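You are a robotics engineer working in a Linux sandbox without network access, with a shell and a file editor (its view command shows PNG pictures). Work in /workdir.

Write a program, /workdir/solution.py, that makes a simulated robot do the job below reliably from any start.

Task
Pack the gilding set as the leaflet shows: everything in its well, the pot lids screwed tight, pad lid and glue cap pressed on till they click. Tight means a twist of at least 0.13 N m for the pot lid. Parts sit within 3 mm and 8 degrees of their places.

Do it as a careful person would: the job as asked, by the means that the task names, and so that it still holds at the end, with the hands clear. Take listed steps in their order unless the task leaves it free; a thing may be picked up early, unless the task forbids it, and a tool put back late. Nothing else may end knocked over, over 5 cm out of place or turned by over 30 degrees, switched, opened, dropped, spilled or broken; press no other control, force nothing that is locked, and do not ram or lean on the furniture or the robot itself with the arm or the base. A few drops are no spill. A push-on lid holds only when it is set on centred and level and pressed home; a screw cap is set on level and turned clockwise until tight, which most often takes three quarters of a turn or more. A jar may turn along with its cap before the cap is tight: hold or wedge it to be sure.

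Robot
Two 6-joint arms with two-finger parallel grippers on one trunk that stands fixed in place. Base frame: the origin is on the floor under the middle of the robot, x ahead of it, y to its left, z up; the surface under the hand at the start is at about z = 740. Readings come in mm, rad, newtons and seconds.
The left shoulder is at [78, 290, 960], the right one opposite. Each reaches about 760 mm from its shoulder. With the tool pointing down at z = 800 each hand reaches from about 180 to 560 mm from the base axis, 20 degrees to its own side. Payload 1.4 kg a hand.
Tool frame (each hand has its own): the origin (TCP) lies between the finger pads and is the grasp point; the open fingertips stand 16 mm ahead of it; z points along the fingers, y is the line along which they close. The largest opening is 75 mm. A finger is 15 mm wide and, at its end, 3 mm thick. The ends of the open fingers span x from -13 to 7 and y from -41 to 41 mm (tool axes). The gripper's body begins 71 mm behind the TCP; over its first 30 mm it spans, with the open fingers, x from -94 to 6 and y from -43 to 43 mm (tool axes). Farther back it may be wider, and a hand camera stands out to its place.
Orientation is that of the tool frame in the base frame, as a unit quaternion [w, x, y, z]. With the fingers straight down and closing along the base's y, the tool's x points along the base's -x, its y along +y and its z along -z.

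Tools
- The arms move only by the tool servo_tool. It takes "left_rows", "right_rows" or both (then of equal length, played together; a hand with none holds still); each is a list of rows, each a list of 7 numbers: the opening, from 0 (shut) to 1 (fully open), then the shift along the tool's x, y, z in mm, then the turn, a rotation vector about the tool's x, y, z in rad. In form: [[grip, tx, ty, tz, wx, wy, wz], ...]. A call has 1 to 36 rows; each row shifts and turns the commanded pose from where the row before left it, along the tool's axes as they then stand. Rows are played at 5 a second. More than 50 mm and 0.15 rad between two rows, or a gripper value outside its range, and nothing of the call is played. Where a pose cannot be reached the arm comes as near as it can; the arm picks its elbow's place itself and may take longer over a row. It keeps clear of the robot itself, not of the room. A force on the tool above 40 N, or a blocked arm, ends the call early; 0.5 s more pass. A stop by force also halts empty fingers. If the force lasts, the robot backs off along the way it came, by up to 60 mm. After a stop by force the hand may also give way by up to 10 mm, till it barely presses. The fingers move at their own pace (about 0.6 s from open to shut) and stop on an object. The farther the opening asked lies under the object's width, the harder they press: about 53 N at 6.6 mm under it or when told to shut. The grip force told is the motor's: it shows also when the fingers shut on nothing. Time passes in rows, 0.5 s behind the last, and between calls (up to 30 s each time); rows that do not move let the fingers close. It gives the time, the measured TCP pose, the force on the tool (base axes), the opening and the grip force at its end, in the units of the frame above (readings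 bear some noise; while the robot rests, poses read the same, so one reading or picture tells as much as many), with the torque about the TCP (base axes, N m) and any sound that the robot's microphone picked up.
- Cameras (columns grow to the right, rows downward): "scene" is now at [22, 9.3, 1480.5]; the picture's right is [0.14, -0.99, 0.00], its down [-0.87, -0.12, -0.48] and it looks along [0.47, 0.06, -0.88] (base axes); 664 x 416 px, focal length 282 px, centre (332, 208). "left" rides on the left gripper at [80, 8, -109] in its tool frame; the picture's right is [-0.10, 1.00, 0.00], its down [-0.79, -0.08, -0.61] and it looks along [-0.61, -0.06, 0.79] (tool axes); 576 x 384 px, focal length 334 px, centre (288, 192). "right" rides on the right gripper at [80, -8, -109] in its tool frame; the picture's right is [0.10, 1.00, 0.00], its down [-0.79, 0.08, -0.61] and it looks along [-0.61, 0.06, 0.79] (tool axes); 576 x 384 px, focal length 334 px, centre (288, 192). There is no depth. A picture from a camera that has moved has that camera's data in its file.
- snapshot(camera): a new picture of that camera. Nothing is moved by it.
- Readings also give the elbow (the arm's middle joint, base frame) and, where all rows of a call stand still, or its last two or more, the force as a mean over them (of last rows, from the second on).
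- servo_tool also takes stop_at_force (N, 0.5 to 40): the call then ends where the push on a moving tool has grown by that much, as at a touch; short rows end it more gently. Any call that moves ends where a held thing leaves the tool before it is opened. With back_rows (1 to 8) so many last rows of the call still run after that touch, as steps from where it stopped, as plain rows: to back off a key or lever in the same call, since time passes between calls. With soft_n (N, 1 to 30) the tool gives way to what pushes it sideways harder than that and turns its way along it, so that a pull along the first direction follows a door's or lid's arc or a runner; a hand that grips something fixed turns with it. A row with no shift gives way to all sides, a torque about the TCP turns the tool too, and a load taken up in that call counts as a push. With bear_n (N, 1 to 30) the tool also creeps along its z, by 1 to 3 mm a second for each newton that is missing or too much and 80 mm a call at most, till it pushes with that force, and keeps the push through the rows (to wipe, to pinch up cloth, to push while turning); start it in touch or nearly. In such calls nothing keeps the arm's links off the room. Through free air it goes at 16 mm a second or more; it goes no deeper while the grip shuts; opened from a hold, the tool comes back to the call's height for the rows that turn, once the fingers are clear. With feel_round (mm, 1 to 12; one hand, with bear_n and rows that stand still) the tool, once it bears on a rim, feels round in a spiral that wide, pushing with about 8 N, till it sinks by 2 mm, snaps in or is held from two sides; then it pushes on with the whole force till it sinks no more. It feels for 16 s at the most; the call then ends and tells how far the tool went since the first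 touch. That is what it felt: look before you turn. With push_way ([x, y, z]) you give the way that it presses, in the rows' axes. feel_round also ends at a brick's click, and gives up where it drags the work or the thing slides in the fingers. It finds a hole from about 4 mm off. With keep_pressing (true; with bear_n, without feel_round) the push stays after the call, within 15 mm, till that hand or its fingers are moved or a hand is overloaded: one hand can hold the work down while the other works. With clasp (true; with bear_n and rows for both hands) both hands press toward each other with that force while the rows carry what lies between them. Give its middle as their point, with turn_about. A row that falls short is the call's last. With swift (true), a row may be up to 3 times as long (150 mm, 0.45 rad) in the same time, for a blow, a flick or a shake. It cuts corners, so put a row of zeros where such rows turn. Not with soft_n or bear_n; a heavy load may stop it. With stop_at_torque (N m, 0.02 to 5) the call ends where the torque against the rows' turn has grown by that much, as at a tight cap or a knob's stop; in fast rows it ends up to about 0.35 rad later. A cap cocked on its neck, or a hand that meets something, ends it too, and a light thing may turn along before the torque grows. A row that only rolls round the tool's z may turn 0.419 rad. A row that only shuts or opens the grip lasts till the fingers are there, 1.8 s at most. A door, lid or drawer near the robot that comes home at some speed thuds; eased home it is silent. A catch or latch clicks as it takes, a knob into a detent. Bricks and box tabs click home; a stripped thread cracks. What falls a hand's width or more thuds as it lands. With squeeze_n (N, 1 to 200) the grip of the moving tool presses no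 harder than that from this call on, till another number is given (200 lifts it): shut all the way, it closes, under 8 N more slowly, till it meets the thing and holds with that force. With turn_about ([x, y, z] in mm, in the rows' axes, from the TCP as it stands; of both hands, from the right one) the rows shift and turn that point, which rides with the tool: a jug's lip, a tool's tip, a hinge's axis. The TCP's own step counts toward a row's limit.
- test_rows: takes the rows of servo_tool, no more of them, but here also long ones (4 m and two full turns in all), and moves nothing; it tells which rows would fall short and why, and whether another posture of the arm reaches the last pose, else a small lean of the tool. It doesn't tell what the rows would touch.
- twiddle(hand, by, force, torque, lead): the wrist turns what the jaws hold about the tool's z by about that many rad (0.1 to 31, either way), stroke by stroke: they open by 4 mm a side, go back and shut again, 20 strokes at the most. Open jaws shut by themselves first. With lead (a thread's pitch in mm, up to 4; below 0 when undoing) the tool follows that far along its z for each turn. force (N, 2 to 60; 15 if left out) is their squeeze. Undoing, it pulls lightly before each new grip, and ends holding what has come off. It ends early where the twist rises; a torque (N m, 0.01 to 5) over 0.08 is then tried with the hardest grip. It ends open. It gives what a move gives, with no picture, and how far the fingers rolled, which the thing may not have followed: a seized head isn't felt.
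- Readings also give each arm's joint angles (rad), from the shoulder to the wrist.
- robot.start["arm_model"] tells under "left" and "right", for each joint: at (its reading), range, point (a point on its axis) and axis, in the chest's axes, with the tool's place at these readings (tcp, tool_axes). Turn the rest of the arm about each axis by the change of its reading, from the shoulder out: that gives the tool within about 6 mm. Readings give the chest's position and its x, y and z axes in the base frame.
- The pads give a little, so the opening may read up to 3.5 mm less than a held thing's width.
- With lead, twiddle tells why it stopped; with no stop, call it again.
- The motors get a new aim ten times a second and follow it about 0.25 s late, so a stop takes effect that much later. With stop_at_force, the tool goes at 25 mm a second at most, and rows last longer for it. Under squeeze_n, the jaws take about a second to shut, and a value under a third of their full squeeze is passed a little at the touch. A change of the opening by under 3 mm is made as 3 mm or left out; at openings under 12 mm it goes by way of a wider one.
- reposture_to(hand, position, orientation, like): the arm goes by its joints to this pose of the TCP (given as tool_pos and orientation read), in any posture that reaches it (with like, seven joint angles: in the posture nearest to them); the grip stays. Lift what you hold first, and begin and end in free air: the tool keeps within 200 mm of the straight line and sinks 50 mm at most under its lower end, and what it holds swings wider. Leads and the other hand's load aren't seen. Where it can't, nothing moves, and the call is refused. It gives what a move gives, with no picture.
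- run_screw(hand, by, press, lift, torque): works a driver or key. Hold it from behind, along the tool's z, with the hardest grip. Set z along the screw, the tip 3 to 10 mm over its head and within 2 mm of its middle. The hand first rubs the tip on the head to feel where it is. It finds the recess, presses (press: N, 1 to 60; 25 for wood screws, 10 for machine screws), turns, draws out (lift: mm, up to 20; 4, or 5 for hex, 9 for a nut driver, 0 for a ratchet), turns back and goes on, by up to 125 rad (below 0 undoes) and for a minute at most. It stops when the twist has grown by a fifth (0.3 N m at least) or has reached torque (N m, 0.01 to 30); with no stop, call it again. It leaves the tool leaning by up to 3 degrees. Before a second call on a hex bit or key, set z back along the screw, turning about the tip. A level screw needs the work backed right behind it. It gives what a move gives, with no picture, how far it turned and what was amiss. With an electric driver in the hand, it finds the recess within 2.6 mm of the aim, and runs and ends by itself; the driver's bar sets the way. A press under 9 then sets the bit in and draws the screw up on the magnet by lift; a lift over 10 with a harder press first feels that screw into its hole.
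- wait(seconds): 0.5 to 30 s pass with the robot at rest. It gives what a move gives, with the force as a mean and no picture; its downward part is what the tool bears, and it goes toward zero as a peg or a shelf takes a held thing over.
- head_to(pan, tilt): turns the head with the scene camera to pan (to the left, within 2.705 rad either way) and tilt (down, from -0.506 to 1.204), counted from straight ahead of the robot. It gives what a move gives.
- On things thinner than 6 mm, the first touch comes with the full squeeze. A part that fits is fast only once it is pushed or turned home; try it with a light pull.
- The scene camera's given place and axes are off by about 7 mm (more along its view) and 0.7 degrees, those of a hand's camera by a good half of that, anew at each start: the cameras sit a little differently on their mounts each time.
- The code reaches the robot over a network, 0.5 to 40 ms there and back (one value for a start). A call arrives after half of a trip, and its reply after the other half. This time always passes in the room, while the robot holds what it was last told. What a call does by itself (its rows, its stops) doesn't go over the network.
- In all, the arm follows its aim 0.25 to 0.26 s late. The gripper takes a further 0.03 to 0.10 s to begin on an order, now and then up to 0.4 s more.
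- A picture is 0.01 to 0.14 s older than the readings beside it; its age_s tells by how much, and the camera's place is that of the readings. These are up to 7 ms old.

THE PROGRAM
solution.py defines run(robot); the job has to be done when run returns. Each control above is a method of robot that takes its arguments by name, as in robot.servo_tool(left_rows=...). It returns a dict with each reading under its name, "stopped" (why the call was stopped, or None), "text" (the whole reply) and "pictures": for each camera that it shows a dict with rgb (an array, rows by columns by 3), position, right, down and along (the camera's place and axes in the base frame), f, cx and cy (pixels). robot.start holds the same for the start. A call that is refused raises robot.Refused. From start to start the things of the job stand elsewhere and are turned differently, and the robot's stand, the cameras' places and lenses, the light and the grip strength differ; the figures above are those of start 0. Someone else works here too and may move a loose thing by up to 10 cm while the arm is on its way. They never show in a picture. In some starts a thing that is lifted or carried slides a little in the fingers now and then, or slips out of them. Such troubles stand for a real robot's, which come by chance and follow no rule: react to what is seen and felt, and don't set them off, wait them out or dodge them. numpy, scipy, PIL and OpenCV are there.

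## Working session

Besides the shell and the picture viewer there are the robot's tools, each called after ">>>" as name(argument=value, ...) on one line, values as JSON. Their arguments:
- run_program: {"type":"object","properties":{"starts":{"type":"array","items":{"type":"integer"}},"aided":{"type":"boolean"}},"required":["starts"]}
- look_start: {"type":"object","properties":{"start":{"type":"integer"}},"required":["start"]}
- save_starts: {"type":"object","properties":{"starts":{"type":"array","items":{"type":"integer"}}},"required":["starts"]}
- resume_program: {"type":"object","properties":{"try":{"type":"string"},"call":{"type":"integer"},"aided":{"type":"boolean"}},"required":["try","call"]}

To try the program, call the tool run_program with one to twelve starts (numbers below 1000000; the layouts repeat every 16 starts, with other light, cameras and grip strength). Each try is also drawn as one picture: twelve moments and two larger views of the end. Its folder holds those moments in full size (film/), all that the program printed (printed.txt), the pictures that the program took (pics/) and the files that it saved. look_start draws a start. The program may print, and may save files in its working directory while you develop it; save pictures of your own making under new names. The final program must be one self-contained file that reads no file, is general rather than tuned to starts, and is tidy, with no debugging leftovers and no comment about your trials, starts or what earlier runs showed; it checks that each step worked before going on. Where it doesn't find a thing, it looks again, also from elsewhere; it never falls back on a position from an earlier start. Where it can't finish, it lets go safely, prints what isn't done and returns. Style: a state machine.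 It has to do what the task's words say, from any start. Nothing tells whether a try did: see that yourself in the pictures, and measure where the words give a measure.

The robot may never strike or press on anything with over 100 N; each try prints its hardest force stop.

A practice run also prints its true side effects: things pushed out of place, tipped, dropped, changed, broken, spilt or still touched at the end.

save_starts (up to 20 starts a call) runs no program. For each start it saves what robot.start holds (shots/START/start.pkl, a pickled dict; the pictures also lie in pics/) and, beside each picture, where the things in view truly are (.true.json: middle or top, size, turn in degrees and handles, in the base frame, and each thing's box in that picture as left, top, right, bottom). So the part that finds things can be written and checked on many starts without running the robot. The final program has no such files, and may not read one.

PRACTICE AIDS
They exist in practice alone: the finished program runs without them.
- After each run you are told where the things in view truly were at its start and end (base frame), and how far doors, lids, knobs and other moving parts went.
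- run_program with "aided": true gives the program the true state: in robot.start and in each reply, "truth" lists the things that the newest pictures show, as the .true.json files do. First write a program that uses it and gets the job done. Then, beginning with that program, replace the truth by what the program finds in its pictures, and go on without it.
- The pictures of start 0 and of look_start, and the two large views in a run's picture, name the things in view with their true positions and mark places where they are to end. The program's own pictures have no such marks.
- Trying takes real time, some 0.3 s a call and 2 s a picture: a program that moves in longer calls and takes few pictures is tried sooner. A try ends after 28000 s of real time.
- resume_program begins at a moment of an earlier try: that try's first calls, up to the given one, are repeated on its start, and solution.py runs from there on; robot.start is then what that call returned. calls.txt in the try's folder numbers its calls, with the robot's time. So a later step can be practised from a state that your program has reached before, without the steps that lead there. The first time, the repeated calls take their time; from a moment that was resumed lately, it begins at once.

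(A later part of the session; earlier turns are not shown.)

```bash
cd /workdir; cat src/p1_geometry.py src/p2_vision.py
```

```text
"""Packs the gilding set as its leaflet shows.

Lengths are in mm, angles in rad.  Poses are 4x4 matrices in a world frame that is tied to the tray and lies
close to the robot's base frame.  A part's own frame has its origin in the middle of its underside, z up.
"""
import itertools
from dataclasses import dataclass, field

import cv2
import numpy as np
from numpy.linalg import inv, norm
from scipy.ndimage import gaussian_filter1d
from scipy.optimize import least_squares
from scipy.spatial import ConvexHull
from scipy.spatial.transform import Rotation

# ---------------------------------------------------------------------------------------------- geometry

UP = np.array([0.0, 0.0, 1.0])
FINGERS_DOWN = np.diag([-1.0, 1.0, -1.0, 1.0])


def frame(rotation=np.eye(3), origin=(0, 0, 0)):
    pose = np.eye(4)
    pose[:3, :3] = rotation
    pose[:3, 3] = origin
    return pose


def shift(x=0.0, y=0.0, z=0.0):
    return frame(origin=(x, y, z))


def spin(axis, angle):
    """Turn about x, y or z (axis 0, 1, 2); an array of angles gives a stack of poses."""
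    angle = np.asarray(angle, float)
    pose = np.zeros(angle.shape + (4, 4))
    i, j = (axis + 1) % 3, (axis + 2) % 3
    pose[..., axis, axis] = pose[..., 3, 3] = 1
    pose[..., i, i] = pose[..., j, j] = np.cos(angle)
    pose[..., j, i] = np.sin(angle)
    pose[..., i, j] = -np.sin(angle)
    return pose


def from_vector(vector):
    """Pose from a shift (first three numbers) and a rotation vector (last three)."""
    return frame(cv2.Rodrigues(np.array(vector[3:], float))[0], vector[:3])


def rotation_vector(pose):
    return Rotation.from_matrix(pose[..., :3, :3]).as_rotvec()


def gap(a, b):
    """Shift and turn, in world axes, that take pose a to pose b."""
    turn = rotation_vector(b[..., :3, :3] @ np.swapaxes(a[..., :3, :3], -1, -2))
    return np.concatenate([b[..., :3, 3] - a[..., :3, 3], turn], -1)


def nudged(pose, vector):
    """The pose shifted, and turned about its own origin, in world axes."""
    return frame(from_vector(vector)[:3, :3] @ pose[:3, :3], pose[:3, 3] + vector[:3])


def raised(pose, height):
    return shift(z=height) @ pose


def apply(pose, points):
    return np.asarray(points, float) @ np.swapaxes(pose[..., :3, :3], -1, -2) + pose[..., None, :3, 3]


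def place_of(pose, point):
    return pose[..., :3, :3] @ np.asarray(point, float) + pose[..., :3, 3]


def unit(vectors):
    return vectors / (norm(vectors, axis=-1, keepdims=True) + 1e-12)


def wrap(angle, period=2 * np.pi):
    return (angle + period / 2) % period - period / 2


def heading(pose):
    return np.arctan2(pose[1, 0], pose[0, 0])


def lean(pose):
    return np.arccos(np.clip(pose[2, 2], -1, 1))


def upright(x, y, z, yaw=0.0):
    return shift(x, y, z) @ spin(2, yaw)


# -------------------------------------------------------------------------------------------- kinematics

SIDES = {"left": 1, "right": -1}
SHOULDER = np.array([60.0, 300.0, 960.0])
SHOULDER_OUT, UPPER_ARM, FOREARM, WRIST, ELBOW_BEND = 20.0, 264.0, 252.2, 73.9, 0.2402
TOOL_OFFSET = np.array([44.0, 0.0, 166.4])
JOINT_RANGE = np.array([[-2.58, 3.01], [-1.53, 2.05], [0.04, 3.05], [-1.535, 1.535], [0.04, 3.10], [-2.059, 2.059]])


def link_frames(side, joints):
    """Frames of the six links and of the tool."""
    q = np.moveaxis(np.asarray(joints), -1, 0)
    steps = (shift(*SHOULDER * [1, side, 1]) @ spin(2, -side * q[0]),
             shift(x=SHOULDER_OUT) @ spin(1, q[1]),
             shift(z=UPPER_ARM) @ spin(1, q[2] - ELBOW_BEND),
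             shift(z=FOREARM) @ spin(1, q[3] + ELBOW_BEND),
             shift(z=WRIST) @ spin(0, -side * (q[4] - np.pi / 2)),
             spin(2, -side * q[5]),
             shift(*TOOL_OFFSET))
    return list(itertools.accumulate(steps, np.matmul))


def solve_joints(side, tool):
    """Joint angles for tool poses, and the reach that is left over."""
    wrist = place_of(tool, -TOOL_OFFSET) - SHOULDER * [1, side, 1]
    azimuth = np.arctan2(wrist[..., 1], wrist[..., 0])
    local = spin(2, -azimuth) @ tool
    yaw = np.arcsin(np.clip(local[..., 1, 2], -1, 1))
    pitch = np.arctan2(local[..., 0, 2], local[..., 2, 2]) % (2 * np.pi)
    out = np.hypot(wrist[..., 0], wrist[..., 1]) - SHOULDER_OUT - WRIST * np.sin(pitch)
    rise = wrist[..., 2] - WRIST * np.cos(pitch)
    span = np.hypot(out, rise)
    elbow = np.arccos(np.clip((span ** 2 - UPPER_ARM ** 2 - FOREARM ** 2) / (2 * UPPER_ARM * FOREARM), -1, 1))
    shoulder = np.arctan2(out, rise) - np.arctan2(FOREARM * np.sin(elbow), UPPER_ARM + FOREARM * np.cos(elbow))
    rest = spin(0, yaw) @ spin(1, -pitch) @ local
    roll = np.arctan2(rest[..., 1, 0], rest[..., 0, 0])
    joints = np.stack([-side * azimuth, shoulder, elbow + ELBOW_BEND, pitch - shoulder - elbow - ELBOW_BEND,
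                       np.pi / 2 + side * yaw, -side * roll], -1)
    return joints, UPPER_ARM + FOREARM - span


def gravity_torques(side, joints):
    """Rough weight on the shoulder, the elbow and the two wrist joints (N m)."""
    links = link_frames(side, joints)
    loads = [(mass, place_of(link, centre)) for link, mass, centre in
             zip(links[1:6], (1.4, 1.0, 0.45, 0.4, 0.75), ((0, 0, 130), (0, 0, 125), (0, 0, 55), (0, 0, 10), (5, 0, 75)))]
    axes = (links[1][..., :3, 1], links[2][..., :3, 1], links[3][..., :3, 1], -side * links[4][..., :3, 0])
    return np.stack([sum((np.cross(centre - links[i + 1][..., :3, 3], -UP) * axis).sum(-1) * mass * 9.81e-3
                         for mass, centre in loads[i:]) for i, axis in enumerate(axes)], -1)


class ArmErrors:
    """Learns how the true tool pose differs from the one that the motors report."""

    SPREAD = np.concatenate([np.radians([2.0, 1.0, 1.5, 2.5, 2.5, 2.5]),  # joint offsets
                             np.radians([0.08, 0.15, 0.5, 0.5]),           # sag under weight
                             np.radians([0.2, 0.2]),                       # play taken up by weight
                             np.radians([0.12, 0.08, 0.08, 0.12]),         # play taken up by motion
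                             [12, 12, 6], np.radians([0.4, 0.6, 0.5]),     # the arm's foot
                             [0.8, 0.8, 0.8], np.radians([0.15, 0.15, 0.15])])  # the tool
    SCATTER = np.array([0.6, 0.6, 0.4, 0.002, 0.002, 0.002])

    def __init__(self, side):
        self.side = side
        self.weights = np.zeros(len(self.SPREAD))
        self.samples = []

    def _model(self, weights, joints, torques, play):
        p = weights * self.SPREAD
        q = joints + p[:6]
        q[..., 1:5] += p[6:10] * (torques - [10, 5.3, 0, 0])
        q[..., 3:5] += p[10:12] * np.tanh(torques[..., 2:] / 0.06)
        q[..., [0, 3, 4, 5]] += p[12:16] * play[..., [0, 3, 4, 5]]
        foot = shift(*SHOULDER * [1, self.side, 1])
        return foot @ from_vector(p[16:22]) @ inv(foot) @ link_frames(self.side, q)[-1] @ from_vector(p[22:28])

    def true_pose(self, reported, play=np.zeros(6)):
        joints = solve_joints(self.side, reported)[0]
        nominal = link_frames(self.side, joints)[-1]
        return self._model(self.weights, joints, gravity_torques(self.side, joints), play) @ inv(nominal) @ reported

    def reported_pose(self, true, play=np.zeros(6)):
        reported = true
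        for _ in range(4):
            reported = reported @ inv(self.true_pose(reported, play)) @ true
        return reported

    def learn(self, reported, play, true):
        joints = solve_joints(self.side, reported)[0]
        self.samples.append((joints, gravity_torques(self.side, joints), play.copy(), true))
        joints, torques, plays, poses = (np.array(column) for column in zip(*self.samples))

        def misfit(weights):
            return np.append(gap(self._model(weights, joints, torques, plays), poses) / self.SCATTER, weights)

        self.weights = least_squares(misfit, self.weights, loss="soft_l1", f_scale=3, max_nfev=6).x


# ------------------------------------------------------------------------------------------------ pictures

def ramp(value, low, high):
    return np.clip((value - low) / (high - low), 0, 1)


def colour_maps(rgb, level):
    """For each colour of the set, how well each pixel of a white-balanced picture matches it (0 to 1)."""
    smooth = cv2.GaussianBlur(rgb, (0, 0), 0.7) + 6
    red, green, blue = np.log(smooth).transpose(2, 0, 1)
    red, blue = red - green, blue - green
    light = smooth.mean(2) / level
    return {
        "purple": ramp(blue, 0.25, 0.4) * ramp(red, 0.1, 0.2) * ramp(blue - red, -0.05, 0.05),
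        "magenta": ramp(red, 0.42, 0.6) * ramp(blue, 0.15, 0.3) * ramp(red - blue, -0.1, 0.02),
        "gold": ramp(blue, -0.41, -0.5) * ramp(blue + 1.5 * red, 0.02, -0.06) * ramp(red, 0.08, 0.15),
        "blue": ramp(blue, 0.2, 0.4) * ramp(red, 0.26, 0.19) * ramp(red, -0.27, -0.18),
        "green": ramp(red, -0.06, -0.2) * ramp(blue, 0, -0.12),
        "sky": ramp(red, -0.1, -0.22) * ramp(blue, 0.06, 0.16),
        "red": ramp(red, 0.33, 0.48) * ramp(blue, 0.15, 0.05) * ramp(blue, -0.3, -0.22),
        "brown": ramp(red, 0.24, 0.3) * ramp(blue, -0.18, -0.26) * ramp(blue + 1.5 * red, -0.03, 0.04) * ramp(light, 0.8, 0.65),
        "black": ramp(light, 0.6, 0.4) * ramp(abs(red), 0.3, 0.22),
        "white": ramp(light, 0.55, 0.8) * ramp(np.hypot(red, blue), 0.25, 0.15),
    }


class View:
    """A picture with its camera's pose; `covered` marks the pixels that the gripper hides."""

    def __init__(self, picture, pose, balance=np.ones(3), covered=None):
        self.rgb = picture["rgb"].astype(np.float32) * balance.astype(np.float32)
        self.pose = pose
        self.focal = picture["f"]
        self.centre = np.array([picture["cx"], picture["cy"]]) - 0.5
        self.maps = colour_maps(self.rgb, np.percentile(self.rgb[::4, ::4].mean(2), 75) + 6)
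        self.open = np.ones(self.rgb.shape[:2], np.float32) if covered is None else (~covered).astype(np.float32)

    def project(self, points, pose=None):
        pose = self.pose if pose is None else pose
        local = (points - pose[:3, 3]) @ pose[:3, :3]
        return local[..., :2] / np.maximum(local[..., 2:], 5) * self.focal + self.centre

    def rays(self, pixels):
        flat = (np.asarray(pixels, float) - self.centre) / self.focal
        return np.concatenate([flat, np.ones_like(flat[..., :1])], -1) @ self.pose[:3, :3].T

    def on_level(self, pixels, height):
        """Where the pixels' rays meet a level plane."""
        rays = self.rays(pixels)
        return self.pose[:3, 3] + rays * (height - self.pose[2, 3]) / np.minimum(rays[..., 2:], -0.02)


def camera_pose(picture):
    axes = np.array([picture["right"], picture["down"], picture["along"]]).T
    return frame(Rotation.from_matrix(axes).as_matrix(), picture["position"])


def sample(image, pixels):
    """Image values at pixels (any array shape ending in 2); zero outside."""
    flat = np.asarray(pixels, np.float32).reshape(-1, 2)
    padded = np.pad(flat, ((0, -len(flat) % 256 + 256), (0, 0))).reshape(-1, 256, 2)
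    values = cv2.remap(image, padded, None, cv2.INTER_LINEAR).reshape((-1,) + image.shape[2:])
    return values[:len(flat)].reshape(np.shape(pixels)[:-1] + image.shape[2:])


@dataclass
class Outline:
    """Points on a model's edges, their directions, their outer sides, and the rule by which each is looked for."""
    points: np.ndarray
    tangents: np.ndarray
    outward: np.ndarray
    rules: np.ndarray

    @staticmethod
    def join(outlines):
        return Outline(*(np.concatenate([getattr(o, name) for o in outlines])
                         for name in ("points", "tangents", "outward", "rules")))

    def where(self, keep):
        return Outline(self.points[keep], self.tangents[keep], self.outward[keep], self.rules[keep])


def trace(corners, rule, spacing, outward, closed=True):
    """Outline along a polyline; `outward` gives the outer side for points and tangents."""
    corners = np.asarray(corners, float)
    if closed:
        corners = np.vstack([corners, corners[:1]])
    steps = np.diff(corners, axis=0)
    run = np.append(0, np.cumsum(norm(steps, axis=1)))
    count = max(int(run[-1] / spacing), 3)
    at = (np.arange(count) + 0.5) * run[-1] / count
    leg = np.searchsorted(run, at) - 1
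    tangents = unit(steps[leg])
    points = corners[leg] + tangents * (at - run[leg])[:, None]
    return Outline(points, tangents, outward(points, tangents), np.full(count, rule, dtype="U12"))


def flat_trace(corners, rule, spacing, sign=1):
    """Outline round a level, counter-clockwise polygon; the colour lies inside, or outside for sign -1."""
    return trace(corners, rule, spacing, lambda points, tangents: sign * np.cross(tangents, UP))


STEP = 0.5
SIDE_STEPS = 4
EDGE_FLOOR = 2.5
TINTS = {"magenta": (0.8, -0.8, 0), "gold": (0.4, 1.0, -1.4), "blue": (-0.6, 0, 0.6), "green": (-1, 1, 0)}


def sides_of(values):
    """Values a little inside and a little outside of each place on the search lines."""
    return values[:, :-2 * SIDE_STEPS], values[:, 2 * SIDE_STEPS:]


def change(values, width=0.75, order=1):
    """Slope (or bend) per pixel along the search lines, from inside to outside."""
    return gaussian_filter1d(values, width / STEP, axis=1, order=order)[:, SIDE_STEPS:-SIDE_STEPS] / STEP ** order


def edge_strength(view, rule, lines, pixels_per_mm):
    """How much each place on the search lines looks like the sort of edge that the rule names."""
    colour = sample(view.rgb, lines)
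    light = colour.mean(2)
    if rule in ("rim", "neck"):
        width = 1.2 if rule == "rim" else max(1.1, NECK[0] * pixels_per_mm)
        return 1.1 * width ** 2 * np.maximum(-change(colour.min(2), width, 2), 0)
    if rule == "finger":
        return np.maximum(change(light), 0) * (sides_of(light)[0] < 95)
    if rule == "light":
        inside, outside = sides_of(light + 6)
        return np.maximum(-change(light), 0) * ramp(inside / outside, 1.15, 1.5)
    contrast = np.sqrt((change(colour) ** 2).mean(2))
    if rule == "any":
        return contrast
    inside, outside = sides_of(sample(view.maps[{"tray": "purple", "brim": "black"}.get(rule, rule)], lines))
    if rule == "tray":
        return np.maximum(-change(light), 0) * (inside > 0.5)
    if rule == "black":
        return np.maximum(change(light), 0) * inside
    if rule == "brim":
        return contrast * inside
    if rule in TINTS:
        return 120 * np.maximum(-change(np.log(colour + 6) @ np.float32(TINTS[rule])), 0) * np.minimum(3 * inside, 1)
    return contrast * np.clip(2 * (inside - outside), 0, 1)


NECK = [0.9]


def edge_profiles(view, pose, outline, reach):
    """Edge strength across each outline point, `reach` pixels to both sides."""
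    points = apply(pose, outline.points)
    pixels = view.project(points)
    along = unit(view.project(points + 0.2 * outline.tangents @ pose[:3, :3].T) - pixels)
    normals = along[:, ::-1] * [1, -1]
    outward = view.project(points + 0.2 * outline.outward @ pose[:3, :3].T) - pixels
    normals *= np.where((outward * normals).sum(1) < 0, -1, 1)[:, None]
    count = int(reach / STEP) + 1
    offsets = np.arange(-count - SIDE_STEPS, count + SIDE_STEPS + 1) * STEP
    lines = pixels[:, None] + normals[:, None] * offsets[:, None]
    strength = np.zeros((len(points), 2 * count + 1))
    for rule in set(outline.rules):
        rows = outline.rules == rule
        strength[rows] = edge_strength(view, rule, lines[rows], view.focal / norm(pose[:3, 3] - view.pose[:3, 3]))
    seen = np.logical_and(*sides_of(sample(view.open, lines) > 0.99))
    return pixels, normals, offsets[SIDE_STEPS:-SIDE_STEPS], strength * seen, seen[:, count]


def match_edges(view, pose, outline, reach):
    """The image edge that belongs to each outline point: pixels, normals, weights, and which points are in sight."""
    pixels, normals, offsets, strength, seen = edge_profiles(view, pose, outline, reach)
    peaks = (strength[:, 1:-1] >= strength[:, :-2]) & (strength[:, 1:-1] > strength[:, 2:])
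    rating = np.sqrt(strength[:, 1:-1]) * peaks * np.exp(-0.5 * (offsets[1:-1] / reach) ** 2)
    best = rating.argmax(1) + 1
    rows = np.arange(len(best))
    before, peak, after = (strength[rows, best + k] for k in (-1, 0, 1))
    fine = np.clip(0.5 * (before - after) / np.minimum(before - 2 * peak + after, -1e-6), -0.5, 0.5)
    weights = np.clip(peak / EDGE_FLOOR - 1, 0, 1) * (rating.max(1) > 0)
    return pixels + normals * (offsets[best] + fine * STEP)[:, None], normals, weights, seen


@dataclass
class Fit:
    pose: np.ndarray
    share: float
    count: float
    spread: np.ndarray


def fit_pose(views, pose, outline_in, reaches, spread, prior=None, pivot=(0, 0, 0)):
    """Moves a model till its outline lies on the pictures' edges.

    `spread` is how far the pose may stray from `prior`, as a shift of the pivot and a turn about it in world axes.
    The result tells which share of the outline in sight found an edge, and how well the pose is pinned down.
    """
    to_pivot = shift(*pivot)
    prior = (pose if prior is None else prior) @ to_pivot
    stiffness = np.diag(np.asarray(spread, float) ** -2) if np.ndim(spread) == 1 else inv(spread)
    for reach in reaches:
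        found = []
        for view in views:
            outline = outline_in(view, pose)
            found.append((view, outline.points, *match_edges(view, pose, outline, reach)))
        for _ in range(3):
            centre = pose @ to_pivot
            normal, pull = stiffness.copy(), stiffness @ gap(centre, prior)
            agreeing = in_sight = 0
            for view, points, targets, normals, weights, seen in found:
                world = apply(pose, points)
                local = (world - view.pose[:3, 3]) @ view.pose[:3, :3]
                depth = np.maximum(local[:, 2:], 5)
                misfit = ((targets - view.project(world)) * normals).sum(1)
                slope = np.hstack([normals, -(normals * local[:, :2]).sum(1, keepdims=True) / depth]) * view.focal / depth
                slope = slope @ view.pose[:3, :3].T
                jacobian = np.hstack([slope, np.cross(world - centre[:3, 3], slope)])
                scale = max(0.45, reach / 4)
                trust = weights / (1 + (misfit / scale) ** 2) / (1.6 * scale) ** 2
                normal += jacobian.T @ (jacobian * trust[:, None])
                pull += jacobian.T @ (misfit * trust)
                agreeing += (weights * (abs(misfit) < 1.0)).sum()
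                in_sight += seen.sum()
            pose = nudged(centre, np.linalg.solve(normal, pull)) @ inv(to_pivot)
    return Fit(pose, agreeing / max(in_sight, 1), agreeing, np.sqrt(np.diag(inv(normal))))


# ----------------------------------------------------------------------------------- the gripper in its picture

CAMERA_AXIS = np.array([-0.6093, -0.0598, 0.7907])
CAMERA_RIGHT = np.array([-0.0976, 0.9952, 0.0])
CAMERA_PLACE = np.array([80.0, 8.0, -109.5])
FINGER_EDGES = (  # of the left gripper when shut: which finger, which way its outer side faces along y, corners
    (1, 1, [(3.3, 24.96, -68.8), (4.25, 24.35, -52.4), (5.7, 22.37, -48.2), (5.5, 7.5, -12.4), (5.4, 2.68, 15.0)]),
    (1, -1, [(-46.9, 1.94, -31.3), (-34.7, 1.11, -18.0), (-18.1, 0.0, 0.6), (-5.4, 0.0, 14.8), (4.7, 0.09, 15.1)]),
    (-1, -1, [(5.75, -24.97, -61.9), (5.8, -24.9, -54.4), (5.8, -7.29, -12.5), (5.6, -2.64, 14.7)]),
    (-1, 1, [(-56.1, -2.65, -41.3), (-37.5, -1.34, -20.9), (-17.9, -0.05, 1.0), (-5.4, 0.0, 14.8), (4.8, -0.11, 15.0)]))


def nominal_mount(side):
    """The hand camera's pose in the tool frame, as built."""
    along, right = unit(CAMERA_AXIS * [1, side, 1]), CAMERA_RIGHT * [side, 1, 1]
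    right = unit(right - along * (right @ along))
    return frame(np.array([right, np.cross(along, right), along]).T, CAMERA_PLACE * [1, side, 1])


def finger_corners(side, opening):
    return [(finger * side, facing * side, (np.array(corners) + [0, finger * opening / 2, 0]) * [1, side, 1])
            for finger, facing, corners in FINGER_EDGES]


def finger_outline(side, opening):
    return Outline.join([trace(corners, "finger", 1.5, lambda points, _: np.tile([0.0, facing, 0.0], (len(points), 1)), False)
                         for _, facing, corners in finger_corners(side, opening)])


def measure_mount(side, shots):
    """Where the camera really sits, from the fingers' outline in (picture, opening) pairs."""
    mount = nominal_mount(side)
    views = {View(picture, mount): finger_outline(side, opening) for picture, opening in shots}
    fits = [fit_pose(views, shift(x, 0, z), lambda view, _: views[view], (24, 14, 8, 4, 2, 2), [4, 4, 4, 0.004, 0.004, 0.004],
                     np.eye(4), CAMERA_PLACE * [1, side, 1]) for x, z in ((0, 0), (4, -3), (-4, 3), (3, 4), (-3, -4))]
    best = max(fits, key=lambda fit: fit.count)
    return inv(best.pose) @ mount, best.share


def gripper_cover(picture, side, mount, opening):
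    """The pixels that the gripper hides."""
    covered = np.zeros(picture["rgb"].shape[:2], np.uint8)

    def fill(points):
        local = apply(inv(mount), points)
        pixels = local[:, :2] / np.maximum(local[:, 2:], 5) * picture["f"] + [picture["cx"] - 0.5, picture["cy"] - 0.5]
        cv2.fillPoly(covered, [np.round(pixels).astype(np.int32)], 1)

    edges = finger_corners(side, opening)
    for (finger, _, outer), (_, _, inner) in (edges[:2], edges[2:]):
        root = finger * (opening / 2 + np.array([3.0, 25.0]))
        fill(np.vstack([outer, inner[::-1], [(-75, root[0], -70), (-60, root[1], -75)]]))
    fill([(6, y, z) for y, z in ((-66, -61), (66, -61), (66, -100), (-66, -100))])
    return cv2.dilate(covered, np.ones((3, 3), np.uint8)) > 0


# ------------------------------------------------------------------------------------------------ the tray

TABLE_TOP, BOARD_TOP, TRAY_TOP = 740.0, 751.0, 768.0
TRAY_SIZE = (290.0, 150.0)
TRAY_FACE = (285.64, 144.93)
BOARD_SIZE, BOARD_CENTRE = (740.0, 310.0), (0.0, -35.0)
POT_WELLS = (-102.5, -34.17, 34.17, 102.5)
LABEL_ROW, LABEL_SIZE = 14.3, (24.0, 7.0)
WELLS = {  # middle (to the right, to the back) and size; one number is a diameter
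    **{f"pot {i}": ((u, 40.15), (37.4, 37.4)) for i, u in enumerate(POT_WELLS)},
    "sponge 0": ((-122.57, -35.23), (18.3, 52.5)), "sponge 1": ((-88.41, -35.23), (18.3, 52.5)),
    "pad": ((-44.19, -35.23), (36.5, 36.5)), "star": ((2.01, -35.23), (25.33, 25.33)),
    "heart": ((42.19, -35.23), (25.33, 25.33)), "dropper": ((82.39, -35.23), (25.23,)), "brush": ((122.58, -35.23), (27.23,))}


def rectangle(width, depth, z=0.0, rounding=0.0):
    corners = [(sx * (width / 2 - rounding) + rounding * np.cos(a), sy * (depth / 2 - rounding) + rounding * np.sin(a), z)
               for k, (sx, sy) in enumerate(((1, 1), (-1, 1), (-1, -1), (1, -1)))
               for a in (k + np.linspace(0, 1, 4 if rounding else 1)) * np.pi / 2]
    return np.array(corners)


def circle(radius, z=0.0, corners=40):
    angles = np.arange(corners) * 2 * np.pi / corners
    return np.column_stack([radius * np.cos(angles), radius * np.sin(angles), np.full(corners, z)])


def well_rim(name):
    centre, size = WELLS[name]
    return (rectangle(*size) if len(size) == 2 else circle(size[0] / 2)) + [*centre, 0]


TRAY_OUTLINE = Outline.join([flat_trace(rectangle(*TRAY_FACE, z=-0.2), "tray", 4)]
                            + [flat_trace(well_rim(name), "tray", 2.5, -1) for name in WELLS])


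def tray_plan():
    """The tray's top at one pixel per mm, with 200 mm of margin: 1 on bright purple, else -1."""
    plan = np.full((550, 690), -1, np.float32)
    for corners, value in [(rectangle(*TRAY_FACE), 1)] + [(well_rim(name), -1) for name in WELLS if name != "pad"]:
        cv2.fillPoly(plan, [np.round(corners[:, :2] + [345, 275]).astype(np.int32)], value)
    return cv2.GaussianBlur(plan, (0, 0), 2)


def bright_purple(view):
    vivid = (view.rgb[..., 2] - view.rgb[..., 1]) * (view.maps["purple"] > 0.5)
    return vivid > 0.6 * np.percentile(vivid[vivid > 0], 80) if (vivid > 0).sum() > 50 else np.zeros(vivid.shape, bool)


def aim_at_tray(view, tray):
    """The camera pose, turned by up to 9 degrees, under which the tray's plan best matches the picture."""
    rows, columns = np.mgrid[4:view.rgb.shape[0]:8, 4:view.rgb.shape[1]:8]
    votes = ((bright_purple(view) * 2.0 - 1) * view.open)[rows, columns].ravel()
    rays = view.rays(np.column_stack([columns.ravel(), rows.ravel()])) @ view.pose[:3, :3]
    plan = tray_plan()

    def rating(pose):
        local = inv(tray) @ pose
        directions = rays @ local[:3, :3].T
        hits = local[:2, 3] - directions[:, :2] * local[2, 3] / np.minimum(directions[:, 2:], -0.05)
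        return votes @ plan[np.clip(hits[:, 1] + 275, 0, 549).astype(int), np.clip(hits[:, 0] + 345, 0, 689).astype(int)]

    angles = np.radians(np.arange(-9, 9.1, 1.0))
    return max((view.pose @ from_vector([0, 0, 0, a, b, c]) for a in angles for b in angles for c in np.radians([-4, 0, 4])),
               key=rating)


def find_tray(view):
    """The tray's pose (x to the right, y to the back, origin on its top) from the scene camera, or None."""
    count, labels, stats, _ = cv2.connectedComponentsWithStats((view.maps["purple"] > 0.5).astype(np.uint8))
    for label in np.argsort(-stats[1:, cv2.CC_STAT_AREA])[:3] + 1:
        rows, columns = np.nonzero(labels == label)
        points = view.on_level(np.column_stack([columns, rows]), TRAY_TOP)[:, :2].astype(np.float32)
        centre, size, angle = cv2.minAreaRect(points)
        if abs(max(size) - TRAY_SIZE[0]) < 30 and abs(min(size) - TRAY_SIZE[1]) < 25:
            yaw = np.radians(angle) + (np.pi / 2 if size[0] < size[1] else 0)
            fits = [fit_pose([view], upright(*centre, TRAY_TOP, yaw + turn), lambda *_: TRAY_OUTLINE, (3, 2, 1.5, 1.5),
                             [10, 10, 10, 0.012, 0.012, 0.05]) for turn in (0, np.pi)]
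            best = max(fits, key=lambda fit: fit.share)
            if best.share > 0.5:
                return best.pose
    return None
```

```bash
cd /workdir; cat src/p3_parts.py src/p4_room.py src/p5_arm.py src/p9_job.py
```

```text
# ----------------------------------------------------------------------------------------------- the parts

class Solid:
    """A convex piece of a part.  Its colour names the rule by which its silhouette is looked for."""

    def __init__(self, corners, colour=None):
        self.corners, self.colour = corners, colour
        self.planes = np.unique(ConvexHull(corners).equations.round(4), axis=0)

    def silhouette(self, eye, spacing):
        middle = self.corners.mean(0)
        along = unit(middle - eye)
        across = unit(np.cross(along, [0.6, 0.8, 0.01]))
        rays = self.corners - eye
        flat = rays @ np.array([across, np.cross(along, across)]).T / (rays @ along)[:, None]
        rim = self.corners[cv2.convexHull((1000 * flat).astype(np.float32), returnPoints=False)[:, 0]]
        return trace(rim, self.colour, spacing, lambda points, tangents: unit(np.cross(tangents, points - eye)))

    def hides(self, points, eye, behind=False):
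        """Whether the solid lies before the points as seen from the eye, or also behind them."""
        height = points @ self.planes[:, :3].T + self.planes[:, 3] + 0.25
        climb = (eye - points) @ self.planes[:, :3].T
        crossing = -height / np.where(abs(climb) < 1e-9, 1e-9, climb)
        enter = np.where(climb < 0, crossing, -np.inf).max(1)
        return np.where(climb >= 0, crossing, np.inf).min(1) > (enter if behind else np.maximum(enter, 0))


def block(width, depth, bottom, top, rounding=0.0, bevel=0.0):
    levels = [(bottom, bevel), (bottom + bevel, 0), (top - bevel, 0), (top, bevel)] if bevel else [(bottom, 0), (top, 0)]
    return np.vstack([rectangle(width - 2 * cut, depth - 2 * cut, z, max(rounding - cut, 0)) for z, cut in levels])


def turned(*profile):
    return np.vstack([circle(radius, z, 28) for radius, z in profile])


def ring(radius, z, colour, upward):
    """The edge of a band round a turned part; `upward` is 1 if the colour lies below it, -1 if above."""
    return trace(circle(radius, z), colour, 1.5, lambda points, _: np.tile(upward * UP, (len(points), 1)))


def star_shape(radius, z):
    angles = np.pi / 2 + np.arange(10) * np.pi / 5
    return np.column_stack([np.cos(angles), np.sin(angles), np.zeros(10)]) * np.tile([radius, 0.42 * radius], 5)[:, None] + [0, 0, z]


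def heart_shape(scale, offset, z):
    t = -np.linspace(0, 2 * np.pi, 48, endpoint=False)
    y = 13 * np.cos(t) - 5 * np.cos(2 * t) - 2 * np.cos(3 * t) - np.cos(4 * t)
    return np.column_stack([16 * np.sin(t) ** 3 * scale, y * scale + offset, np.full(len(t), z)])


@dataclass(eq=False)
class Kind:
    """What a sort of part looks like."""
    name: str
    size: tuple
    symmetry: int
    solids: list
    marks: list = field(default_factory=list)

    def outline(self, view, pose):
        """The edges that a camera can see of the part."""
        eye = place_of(inv(pose), view.pose[:3, 3])
        spacing = max(1.5, 2.5 * norm(eye) / view.focal)
        outlines = []
        for solid in self.solids:
            if solid.colour:
                outline = solid.silhouette(eye, spacing)
                hidden = [other.hides(outline.points, eye, other.colour == solid.colour) for other in self.solids if other is not solid]
                outlines.append(outline.where(~np.any(hidden, 0)) if hidden else outline)
        for mark in self.marks:
            seen = np.arange(len(mark.points)) % round(spacing / 1.5) == 0
            for solid in self.solids:
                seen &= ~solid.hides(mark.points, eye)
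            outlines.append(mark.where(seen))
        return Outline.join(outlines)


def make_kinds(D):
    def pot(colour):
        return Kind(f"{colour} pot", (36, 36, 30), 4,
                [Solid(block(D['pw'], D['pw'], D['p0'], D['p1'], D['pr'], D['pb']), colour), Solid(turned((D['hr'], 15), (D['hr'], D['h1'])), colour)],
                [flat_trace(circle(D['rr'], D['rz']), "neck", 1.5)])
    return {k.name: k for k in [*map(pot, ("magenta", "gold", "blue", "green")),
    Kind("lid", (38, 38, 11), ROUND, [Solid(turned((D['lr'], 0), (D['lr'], D['l1']), (D['lr'] - 0.8, D['l1'] + 0.8)), "black")], [flat_trace(circle(D['lr2'], D['l2']), "brim", 1.5)]),
    Kind("sponge", (51, 17, 25), 2, [Solid(block(D['sl'], D['sw'], 0, D['sh'], 1.5, 1), "black")]),
    Kind("pad", (35, 35, 19), 4, [Solid(block(D['dw'], D['dw'], 0, D['d1'], D['dr'], 1), "black"), Solid(block(D['ew'], D['ew'], 5, D['e1'], 2), "black"), Solid(block(D['fw'], D['fw'], D['e1'], D['f1'], D['fr']), "light")]),
    Kind("pad lid", (35, 35, 12), 4, [], [flat_trace(rectangle(D['cw'], D['cw'], D['c0'], D['cr']), "rim", 1.5), flat_trace(rectangle(D['cw2'], D['cw2'], D['c1'], D['cr']), "rim", 1.5)]),
    Kind("star", (24, 24, 42), 1, [Solid(block(D['tw'], D['tw'], 0, D['th'], 1.5, 1), "any")], [flat_trace(star_shape(D['sr'], D['th']), "black", 1.5)]),
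    Kind("heart", (24, 24, 42), 1, [Solid(block(D['tw'], D['tw'], 0, D['th'], 1.5, 1), "brown")], [flat_trace(heart_shape(D['hs'], D['ho'], D['th']), "light", 1.5)]),
    Kind("brush", (26, 26, 63), ROUND, [Solid(turned((D['br'] - 1, 0), (D['br'], 1), (D['br'], D['b1'])), "red"), Solid(turned((D['br'], D['b1']), (D['br'], D['b2'])), "any"),
         Solid(turned((D['u0'], D['b2']), (D['u1'], D['z1']), (D['u2'], D['z2']), (D['u3'], D['z3']), (3, D['z4'])), "any")], [ring(D['br'], D['b1'], "red", 1)]),
    Kind("dropper", (24, 24, 60), ROUND, [Solid(turned((D['gr'] - 1, 0), (D['gr'], 1), (D['gr'], D['g1']), (D['g2r'], D['g2'])), "any"), Solid(turned((D['nr'], D['g2']), (D['nr'], D['n1']), (D['n2r'], D['n2'])), "any")],
         [ring(D['gr'], D['a0'], "sky", -1), ring(D['gr'], D['a1'], "sky", 1)]),
    Kind("cap", (16, 16, 22), ROUND, [Solid(turned((D['kr'], 0), (D['kr'], D['k1'] - 1), (D['kr'] - 1, D['k1'])), "sky")])]}


ROUND = 24
DIMS = dict(pw=31.5, p0=2.5, p1=20, pr=2, pb=1.5, hr=15, h1=28, rr=16.3, rz=29.3, lr=18.8, l1=10.2, lr2=18.8, l2=10, sl=51, sw=17, sh=25, dw=35, d1=9, dr=2.5, ew=31, e1=14, fw=26.5, f1=19, fr=2,
            cw=34, cw2=34, c0=0.5, c1=11.5, cr=3, tw=24, th=42, sr=10.5, hs=0.62, ho=1.5, br=13, b1=32, b2=40, u0=12, u1=15, z1=52, u2=14, z2=57, u3=9.5, z3=61, z4=63,
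            gr=12, g1=36, g2r=7, g2=41, nr=6, n1=46, n2r=1.5, n2=60, a0=31, a1=35, kr=8, k1=22)
DIMS.update({'pw': 31, 'p0': 3.5, 'p1': 20.0, 'pr': 2.25, 'pb': 1.5, 'hr': 14, 'h1': 27.25, 'rr': 16.3, 'rz': 28.3,'lr': 18.43, 'l1': 10.45, 'lr2': 18.8, 'l2': 9.75,'sl': 51, 'sw': 16.75, 'sh': 24.25,'dw': 34.5, 'd1': 9.62, 'dr': 1.5, 'ew': 31.75, 'e1': 14, 'fw': 26.0, 'f1': 18.0, 'fr': 1.0,'kr': 7.75, 'k1': 21.88,'cw': 34.25, 'cw2': 34, 'c0': 1.0, 'c1': 11.5, 'cr': 3,'sr': 10.37, 'tw': 23.62, 'th': 41.6,'hs': 0.59, 'ho': 1.0,'br': 12.8, 'b1': 29.0, 'b2': 42.25, 'u0': 14, 'u1': 15.25, 'z1': 55.13, 'u2': 14.5, 'z2': 58, 'u3': 12.5, 'z3': 61, 'z4': 63,'gr': 12.12, 'g1': 38, 'g2r': 7.25, 'g2': 43, 'nr': 6, 'n1': 47, 'n2r': 1.5, 'n2': 59.62, 'a0': 31.12, 'a1': 36.37})
KINDS = make_kinds(DIMS)


# ------------------------------------------------------------------------------------------------ obstacles

CELL, MAP_CORNER, MAP_SHAPE = 2.0, np.array([-100.0, -900.0]), (650, 900)
LEAFLET_WIDTH, LEAFLET_DEPTH, LEAFLET_HEIGHT = 430.0, 160.0, 262.0
TABLE_RIM = 75.0


def cells(points):
    return np.clip(np.round((points[..., :2] - MAP_CORNER) / CELL).astype(int), 0, np.array(MAP_SHAPE) - 1)


def pile(heights, points, height, margin=0.0):
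    """Raises a height map over the convex footprint of some points."""
    ring = circle(margin, corners=8)
    hull = cv2.convexHull(cells((points[:, None] + ring).reshape(-1, 3))[:, ::-1].astype(np.int32))
    x, y, width, depth = cv2.boundingRect(hull)
    patch = cv2.fillConvexPoly(np.zeros((depth, width), np.float32), hull - [x, y], float(height))
    np.maximum(heights[y:y + depth, x:x + width], patch, out=heights[y:y + depth, x:x + width])


def clearance(heights, poses, points):
    """How high the lowest of some points, carried by each pose, stays over a height map."""
    world = apply(poses, points)
    index = cells(world)
    return (world[..., 2] - heights[index[..., 0], index[..., 1]]).min(-1)


def hand_points(opening):
    """Points on the fingers, the gripper's body, the camera and the wrist, in the tool frame."""
    profile = [(6, z) for z in (16, 8, 0, -12, -25, -38, -50)] + [
        (0, 16), (-6, 16), (-13, 8), (-21, 0), (-31, -10), (-42, -20), (-52, -26), (-63, -33), (-80, -38), (-100, -44)]
    fingers = [(x, sign * (opening / 2 + outer * np.interp(z, [-50, -12, 16], [24, 8, 3])), z)
               for x, z in profile for sign in (-1, 1) for outer in (0, 1)]
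    body = itertools.product(np.linspace(-100, 10, 7), np.linspace(-70, 70, 8), [-57])
    back = itertools.product([-100, 10], np.linspace(-70, 70, 8), [-95])
    camera = itertools.product([66, 86, 108], [-28, -9, 9, 28], [-98, -140])
    stalk = itertools.product([28, 48], [-18, 0, 18], [-96])
    wrist = [point + [-44, 0, z] for point in circle(42, corners=10) for z in (-130, -180)]
    return np.array([*fingers, *body, *back, *camera, *stalk, *wrist], float)


def find_leaflet(view, tray):
    """The middle of the leaflet's foot (y to the back), from the two dark pictures in its lowest row, or None."""
    count, _, stats, centres = cv2.connectedComponentsWithStats((view.maps["purple"] > 0.5).astype(np.uint8))
    spots = [view.on_level(centres[i], TABLE_TOP + 42) for i in np.argsort(-stats[1:, cv2.CC_STAT_AREA])[:5] + 1]
    spots = sorted((spot for spot in spots if place_of(inv(tray), spot)[1] > 110), key=lambda spot: place_of(inv(tray), spot)[1])
    if len(spots) < 2 or abs(norm(spots[0] - spots[1]) - 213) > 30:
        return None
    left, right = sorted(spots[:2], key=lambda spot: place_of(inv(tray), spot)[0])
    return upright(*(left + right)[:2] / 2, TABLE_TOP, np.arctan2(*(right - left)[1::-1])) @ shift(-7, -25)


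class Room:
    """The fixed things: table, board, tray, leaflet and the robot's own posts."""

    def __init__(self, tray, leaflet):
        self.tray = tray
        self.board = tray @ shift(*BOARD_CENTRE, BOARD_TOP - TRAY_TOP)
        self.leaflet = self.board @ shift(0, BOARD_SIZE[1] / 2 + 40, TABLE_TOP - BOARD_TOP) if leaflet is None else leaflet
        self.heights = np.zeros(MAP_SHAPE, np.float32)
        pile(self.heights, apply(self.board, rectangle(1700, 900) + [0, 450 - BOARD_SIZE[1] / 2 - TABLE_RIM, 0]), TABLE_TOP)
        pile(self.heights, apply(self.board, rectangle(*BOARD_SIZE)), BOARD_TOP)
        for corner in rectangle(TRAY_SIZE[0] - 16, TRAY_SIZE[1] - 16):
            pile(self.heights, apply(tray, rectangle(34, 34) + corner), BOARD_TOP + 7)
        pile(self.heights, apply(tray, rectangle(*TRAY_SIZE)), TRAY_TOP)
        for back in np.arange(0, LEAFLET_DEPTH, 4):
            strip = rectangle(LEAFLET_WIDTH, LEAFLET_DEPTH - back) + [0, (LEAFLET_DEPTH + back) / 2, 0]
            pile(self.heights, apply(self.leaflet, strip), TABLE_TOP + (back + 4) * LEAFLET_HEIGHT / LEAFLET_DEPTH, 8)
        for post in (SHOULDER, SHOULDER * [1, -1, 1], np.zeros(3)):
            pile(self.heights, circle(70) + post, 1050)

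    def ground(self, point):
        """Height of the table, the board or the tray under a point."""
        if (abs(place_of(inv(self.tray), point)[:2]) < np.array(TRAY_SIZE) / 2).all():
            return TRAY_TOP
        return BOARD_TOP if (abs(place_of(inv(self.board), point)[:2]) < np.array(BOARD_SIZE) / 2).all() else TABLE_TOP


# ------------------------------------------------------------------------------------------------- the arms

FULL_OPENING = 75.0
TRAY_COLOUR = np.array([135.0, 92.0, 167.0])


def reach_margin(side, poses):
    """How far reported poses lie inside the arm's reach and its joints' ranges; 1 is a safe distance."""
    joints, spare = solve_joints(side, poses)
    inside = np.minimum(joints - JOINT_RANGE[:, 0], JOINT_RANGE[:, 1] - joints).min(-1)
    return np.minimum(spare / 10, inside / 0.07)


def white_balance(view):
    return TRAY_COLOUR / np.median(view.rgb[bright_purple(view)], axis=0)


class Arm:
    """One arm with its gripper and camera; all poses given to it are true poses in the world."""

    def __init__(self, robot, hand):
        self.robot, self.hand, self.side = robot, hand, SIDES[hand]
        self.errors = ArmErrors(self.side)
        self.mount = nominal_mount(self.side)
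        self.balance = np.ones(3)
        self.play = np.zeros(6)
        self.drift = np.zeros(6)
        self.read(robot.start)
        self.command = self.reported
        self.grip = min(self.opening / FULL_OPENING, 1.0)
        self.reported_mount = inv(self.reported) @ camera_pose(robot.start["pictures"][hand])

    def read(self, reply):
        w, x, y, z = reply[f"{self.hand}_orientation"]
        self.reported = frame(Rotation.from_quat([x, y, z, w]).as_matrix(), reply[f"{self.hand}_tool_pos"])
        self.opening = reply[f"{self.hand}_grip_width"]

    @property
    def pose(self):
        return nudged(self.errors.true_pose(self.reported, self.play), self.drift)

    def to_reported(self, pose):
        return self.errors.reported_pose(nudged(pose, -self.drift), self.play)

    def margin(self, poses):
        return reach_margin(self.side, self.errors.reported_pose(poses))

    def follow(self, commands, **options):
        """Plays one row for each commanded pose and returns the last reply."""
        lag = gap(self.command, self.reported)
        passed = [self.reported] + [nudged(pose, lag) for pose in commands[:-1] if not np.allclose(pose, commands[-1])]
        steps = inv([self.command, *commands[:-1]]) @ np.array(commands)
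        rows = np.column_stack([np.full(len(steps), self.grip), steps[:, :3, 3], rotation_vector(steps)]).round(6).tolist()
        for first in range(0, len(rows), 36):
            reply = self.robot.servo_tool(**{f"{self.hand}_rows": rows[first:first + 36]}, **options)
            if reply["stopped"]:
                break
        self.read(reply)
        moved_itself = reply["stopped"] or "bear_n" in options or "soft_n" in options
        self.command = self.reported if moved_itself else commands[-1]
        for turn in np.diff(solve_joints(self.side, np.array(passed + [self.reported]))[0], axis=0):
            self.play = np.clip(self.play + turn / 0.002, -1, 1)
        return reply

    def move(self, target, pace=25.0, rest=0, **options):
        """Goes straight from where the tool is to a pose, `pace` mm a row."""
        way = gap(self.reported, self.to_reported(target))
        count = int(max(norm(way[:3]) / pace, norm(way[3:]) / min(pace / 150, 0.13))) + 1
        commands = [nudged(self.command, way * (i + 1) / count) for i in range(count)]
        return self.follow(commands + commands[-1:] * rest, **options)

    def settle(self, target, tolerance=1.0, tries=4):
        """Corrects the tool's pose till it is near the target."""
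        for _ in range(tries):
            error = gap(self.pose, target)
            if norm(error[:2]) < tolerance and abs(error[2]) < 2 * tolerance and norm(error[3:]) < 0.01 * tolerance:
                break
            self.move(nudged(self.pose, 0.8 * error), pace=8)

    def travel(self, target, heights, load=np.zeros((0, 3)), pace=36.0):
        """Goes joint by joint to a pose, over an arch that clears the height map with the hand and its load."""
        lag = gap(self.command, self.reported)
        if norm(lag[:3]) > 6 or norm(lag[3:]) > 0.02:
            self.command = self.reported
        self.drift = np.zeros(6)
        start, end = solve_joints(self.side, np.array([self.command, self.to_reported(target)]))[0]
        points = np.vstack([hand_points(max(self.opening, self.grip * FULL_OPENING)), load])
        for lift in np.arange(0, 0.6, 0.03):
            arch = np.array([0, -lift, 0, lift, 0, 0])
            top = np.clip(np.linspace(start, end, 80) + arch, *JOINT_RANGE.T)
            if clearance(heights, self.errors.true_pose(link_frames(self.side, top)[-1]), points).min() > 11:
                break
        joints = np.vstack([np.linspace(start, top[0], 20), top, np.linspace(top[-1], end, 20)])
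        path = link_frames(self.side, joints)[-1]
        steps = gap(path[:-1], path[1:])
        run = np.append(0, np.cumsum(np.maximum(norm(steps[:, :3], axis=1) / pace, norm(steps[:, 3:], axis=1) / 0.13)))
        marks = np.linspace(0, run[-1], int(run[-1]) + 2)[1:]
        commands = link_frames(self.side, np.column_stack([np.interp(marks, run, angles) for angles in joints.T]))[-1]
        commands = list(commands @ inv(path[0]) @ self.command)
        return self.follow(commands + commands[-1:])

    def set_grip(self, opening, **options):
        self.grip = float(np.clip(opening / FULL_OPENING, 0, 1))
        return self.follow([self.command], **options)

    def look(self):
        picture = self.robot.snapshot(camera=self.hand)["pictures"][self.hand]
        self.reported = camera_pose(picture) @ inv(self.reported_mount)
        return self.view_of(picture)

    def view_of(self, picture):
        return View(picture, self.pose @ self.mount, self.balance, gripper_cover(picture, self.side, self.mount, self.opening))

    def viewpoints(self, target, distance, heights, dip=0.3):
        """Reachable, clear tool poses from which the camera sees a point `dip` beyond its picture's middle."""
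        yaw, pitch, bank = np.meshgrid(np.radians(np.arange(-180, 180, 15)), np.radians(np.arange(-40, 31, 10)),
                                       np.radians([-15, 0, 15]))
        poses = spin(2, yaw.ravel()) @ spin(1, pitch.ravel()) @ spin(0, bank.ravel()) @ FINGERS_DOWN
        poses[:, :3, 3] = target - place_of(poses, place_of(self.mount, distance * unit(np.array([0, -dip, 1]))))
        return poses[(self.margin(poses) > 2) & (clearance(heights, poses, hand_points(FULL_OPENING)) > 14)]


# -------------------------------------------------------------------------------------------------- the job

TALLEST_PART = 66.0


class Job:
    def __init__(self, robot):
        self.robot = robot
        self.arms = {hand: Arm(robot, hand) for hand in SIDES}
        self.room = None
        self.scene_error = np.eye(4)
        self.scene_balance = np.ones(3)

    def park(self, arm, heights):
        arm.travel(shift(250, 480 * arm.side, 1000) @ FINGERS_DOWN, heights)

    def scene_view(self):
        picture = self.robot.snapshot(camera="scene")["pictures"]["scene"]
        return View(picture, self.scene_error @ camera_pose(picture), self.scene_balance)

    def find_room(self):
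        for arm in self.arms.values():
            self.park(arm, np.full(MAP_SHAPE, BOARD_TOP + TALLEST_PART))
        view = self.scene_view()
        seen = find_tray(view)
        tray = upright(*seen[:2, 3], TRAY_TOP, heading(seen))
        self.scene_error = tray @ inv(seen)
        self.scene_balance = white_balance(view)
        self.room = Room(tray, find_leaflet(self.scene_view(), tray))

    def blind_heights(self):
        return np.maximum(self.room.heights, BOARD_TOP + TALLEST_PART)

    def sight_tray(self, arm, view, outline=TRAY_OUTLINE, rough=False):
        camera = aim_at_tray(view, self.room.tray) if rough else view.pose
        view.pose = camera
        reaches, spread = ((16, 10, 6, 3, 2, 1.5), [15, 15, 15, 0.05, 0.05, 0.05]) if rough else ((6, 3, 2, 1.5), [3, 3, 3, 0.01, 0.01, 0.01])
        fit = fit_pose([view], self.room.tray, lambda *_: outline, reaches, spread, pivot=place_of(inv(self.room.tray), arm.pose[:3, 3]))
        if fit.share < 0.6 or fit.count < 120:
            return fit, False
        view.pose = self.room.tray @ inv(fit.pose) @ camera
        tool = view.pose @ inv(arm.mount)
        arm.errors.learn(arm.reported, arm.play, tool)
        return fit, True

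    def calibrate(self, arm):
        heights = self.blind_heights()
        poses = np.concatenate([arm.viewpoints(place_of(self.room.tray, (u, v, 0)), 250, heights + 25, 0.2)
                                for u in (-70, 0, 70) for v in (-20, 30)])
        joints = solve_joints(arm.side, poses)[0]
        order = [np.argmin(norm(joints - joints.mean(0), axis=1))]
        arm.travel(poses[order[0]], heights + 25)
        shots = []
        for opening in (25, 50, FULL_OPENING):
            arm.set_grip(opening)
            arm.set_grip(opening)
            shots.append((self.robot.snapshot(camera=arm.hand)["pictures"][arm.hand], arm.opening))
        arm.mount, share = measure_mount(arm.side, shots)
        arm.balance = white_balance(arm.view_of(shots[-1][0]))
        for _ in range(9):
            arm.travel(poses[order[-1]], heights + 15)
            self.sight_tray(arm, arm.look(), rough=len(arm.errors.samples) < 4)
            order.append(np.argmax(norm((joints[:, None] - joints[order]) * [2, 2, 2, 1, 1, 0.6], axis=2).min(1)))

    def survey(self, arm):
        heights = self.blind_heights()
        views = []
        arm.set_grip(0)
        for u, v in ((90, -160), (90, -10), (90, 150), (290, 200), (400, 130), (380, -10), (330, -160)):
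            target = place_of(self.room.board, (-arm.side * u, v, 0))
            poses = arm.viewpoints(target, 290, heights)
            if len(poses):
                down = -(poses @ arm.mount)[:, 2, 2]
                facing = poses[:, :3, 0] @ -self.room.board[:3, 1]
                arm.travel(poses[np.argmax(3 * down + facing - abs(poses[:, 2, 1]))], heights)
                views.append(arm.look())
        return views
```

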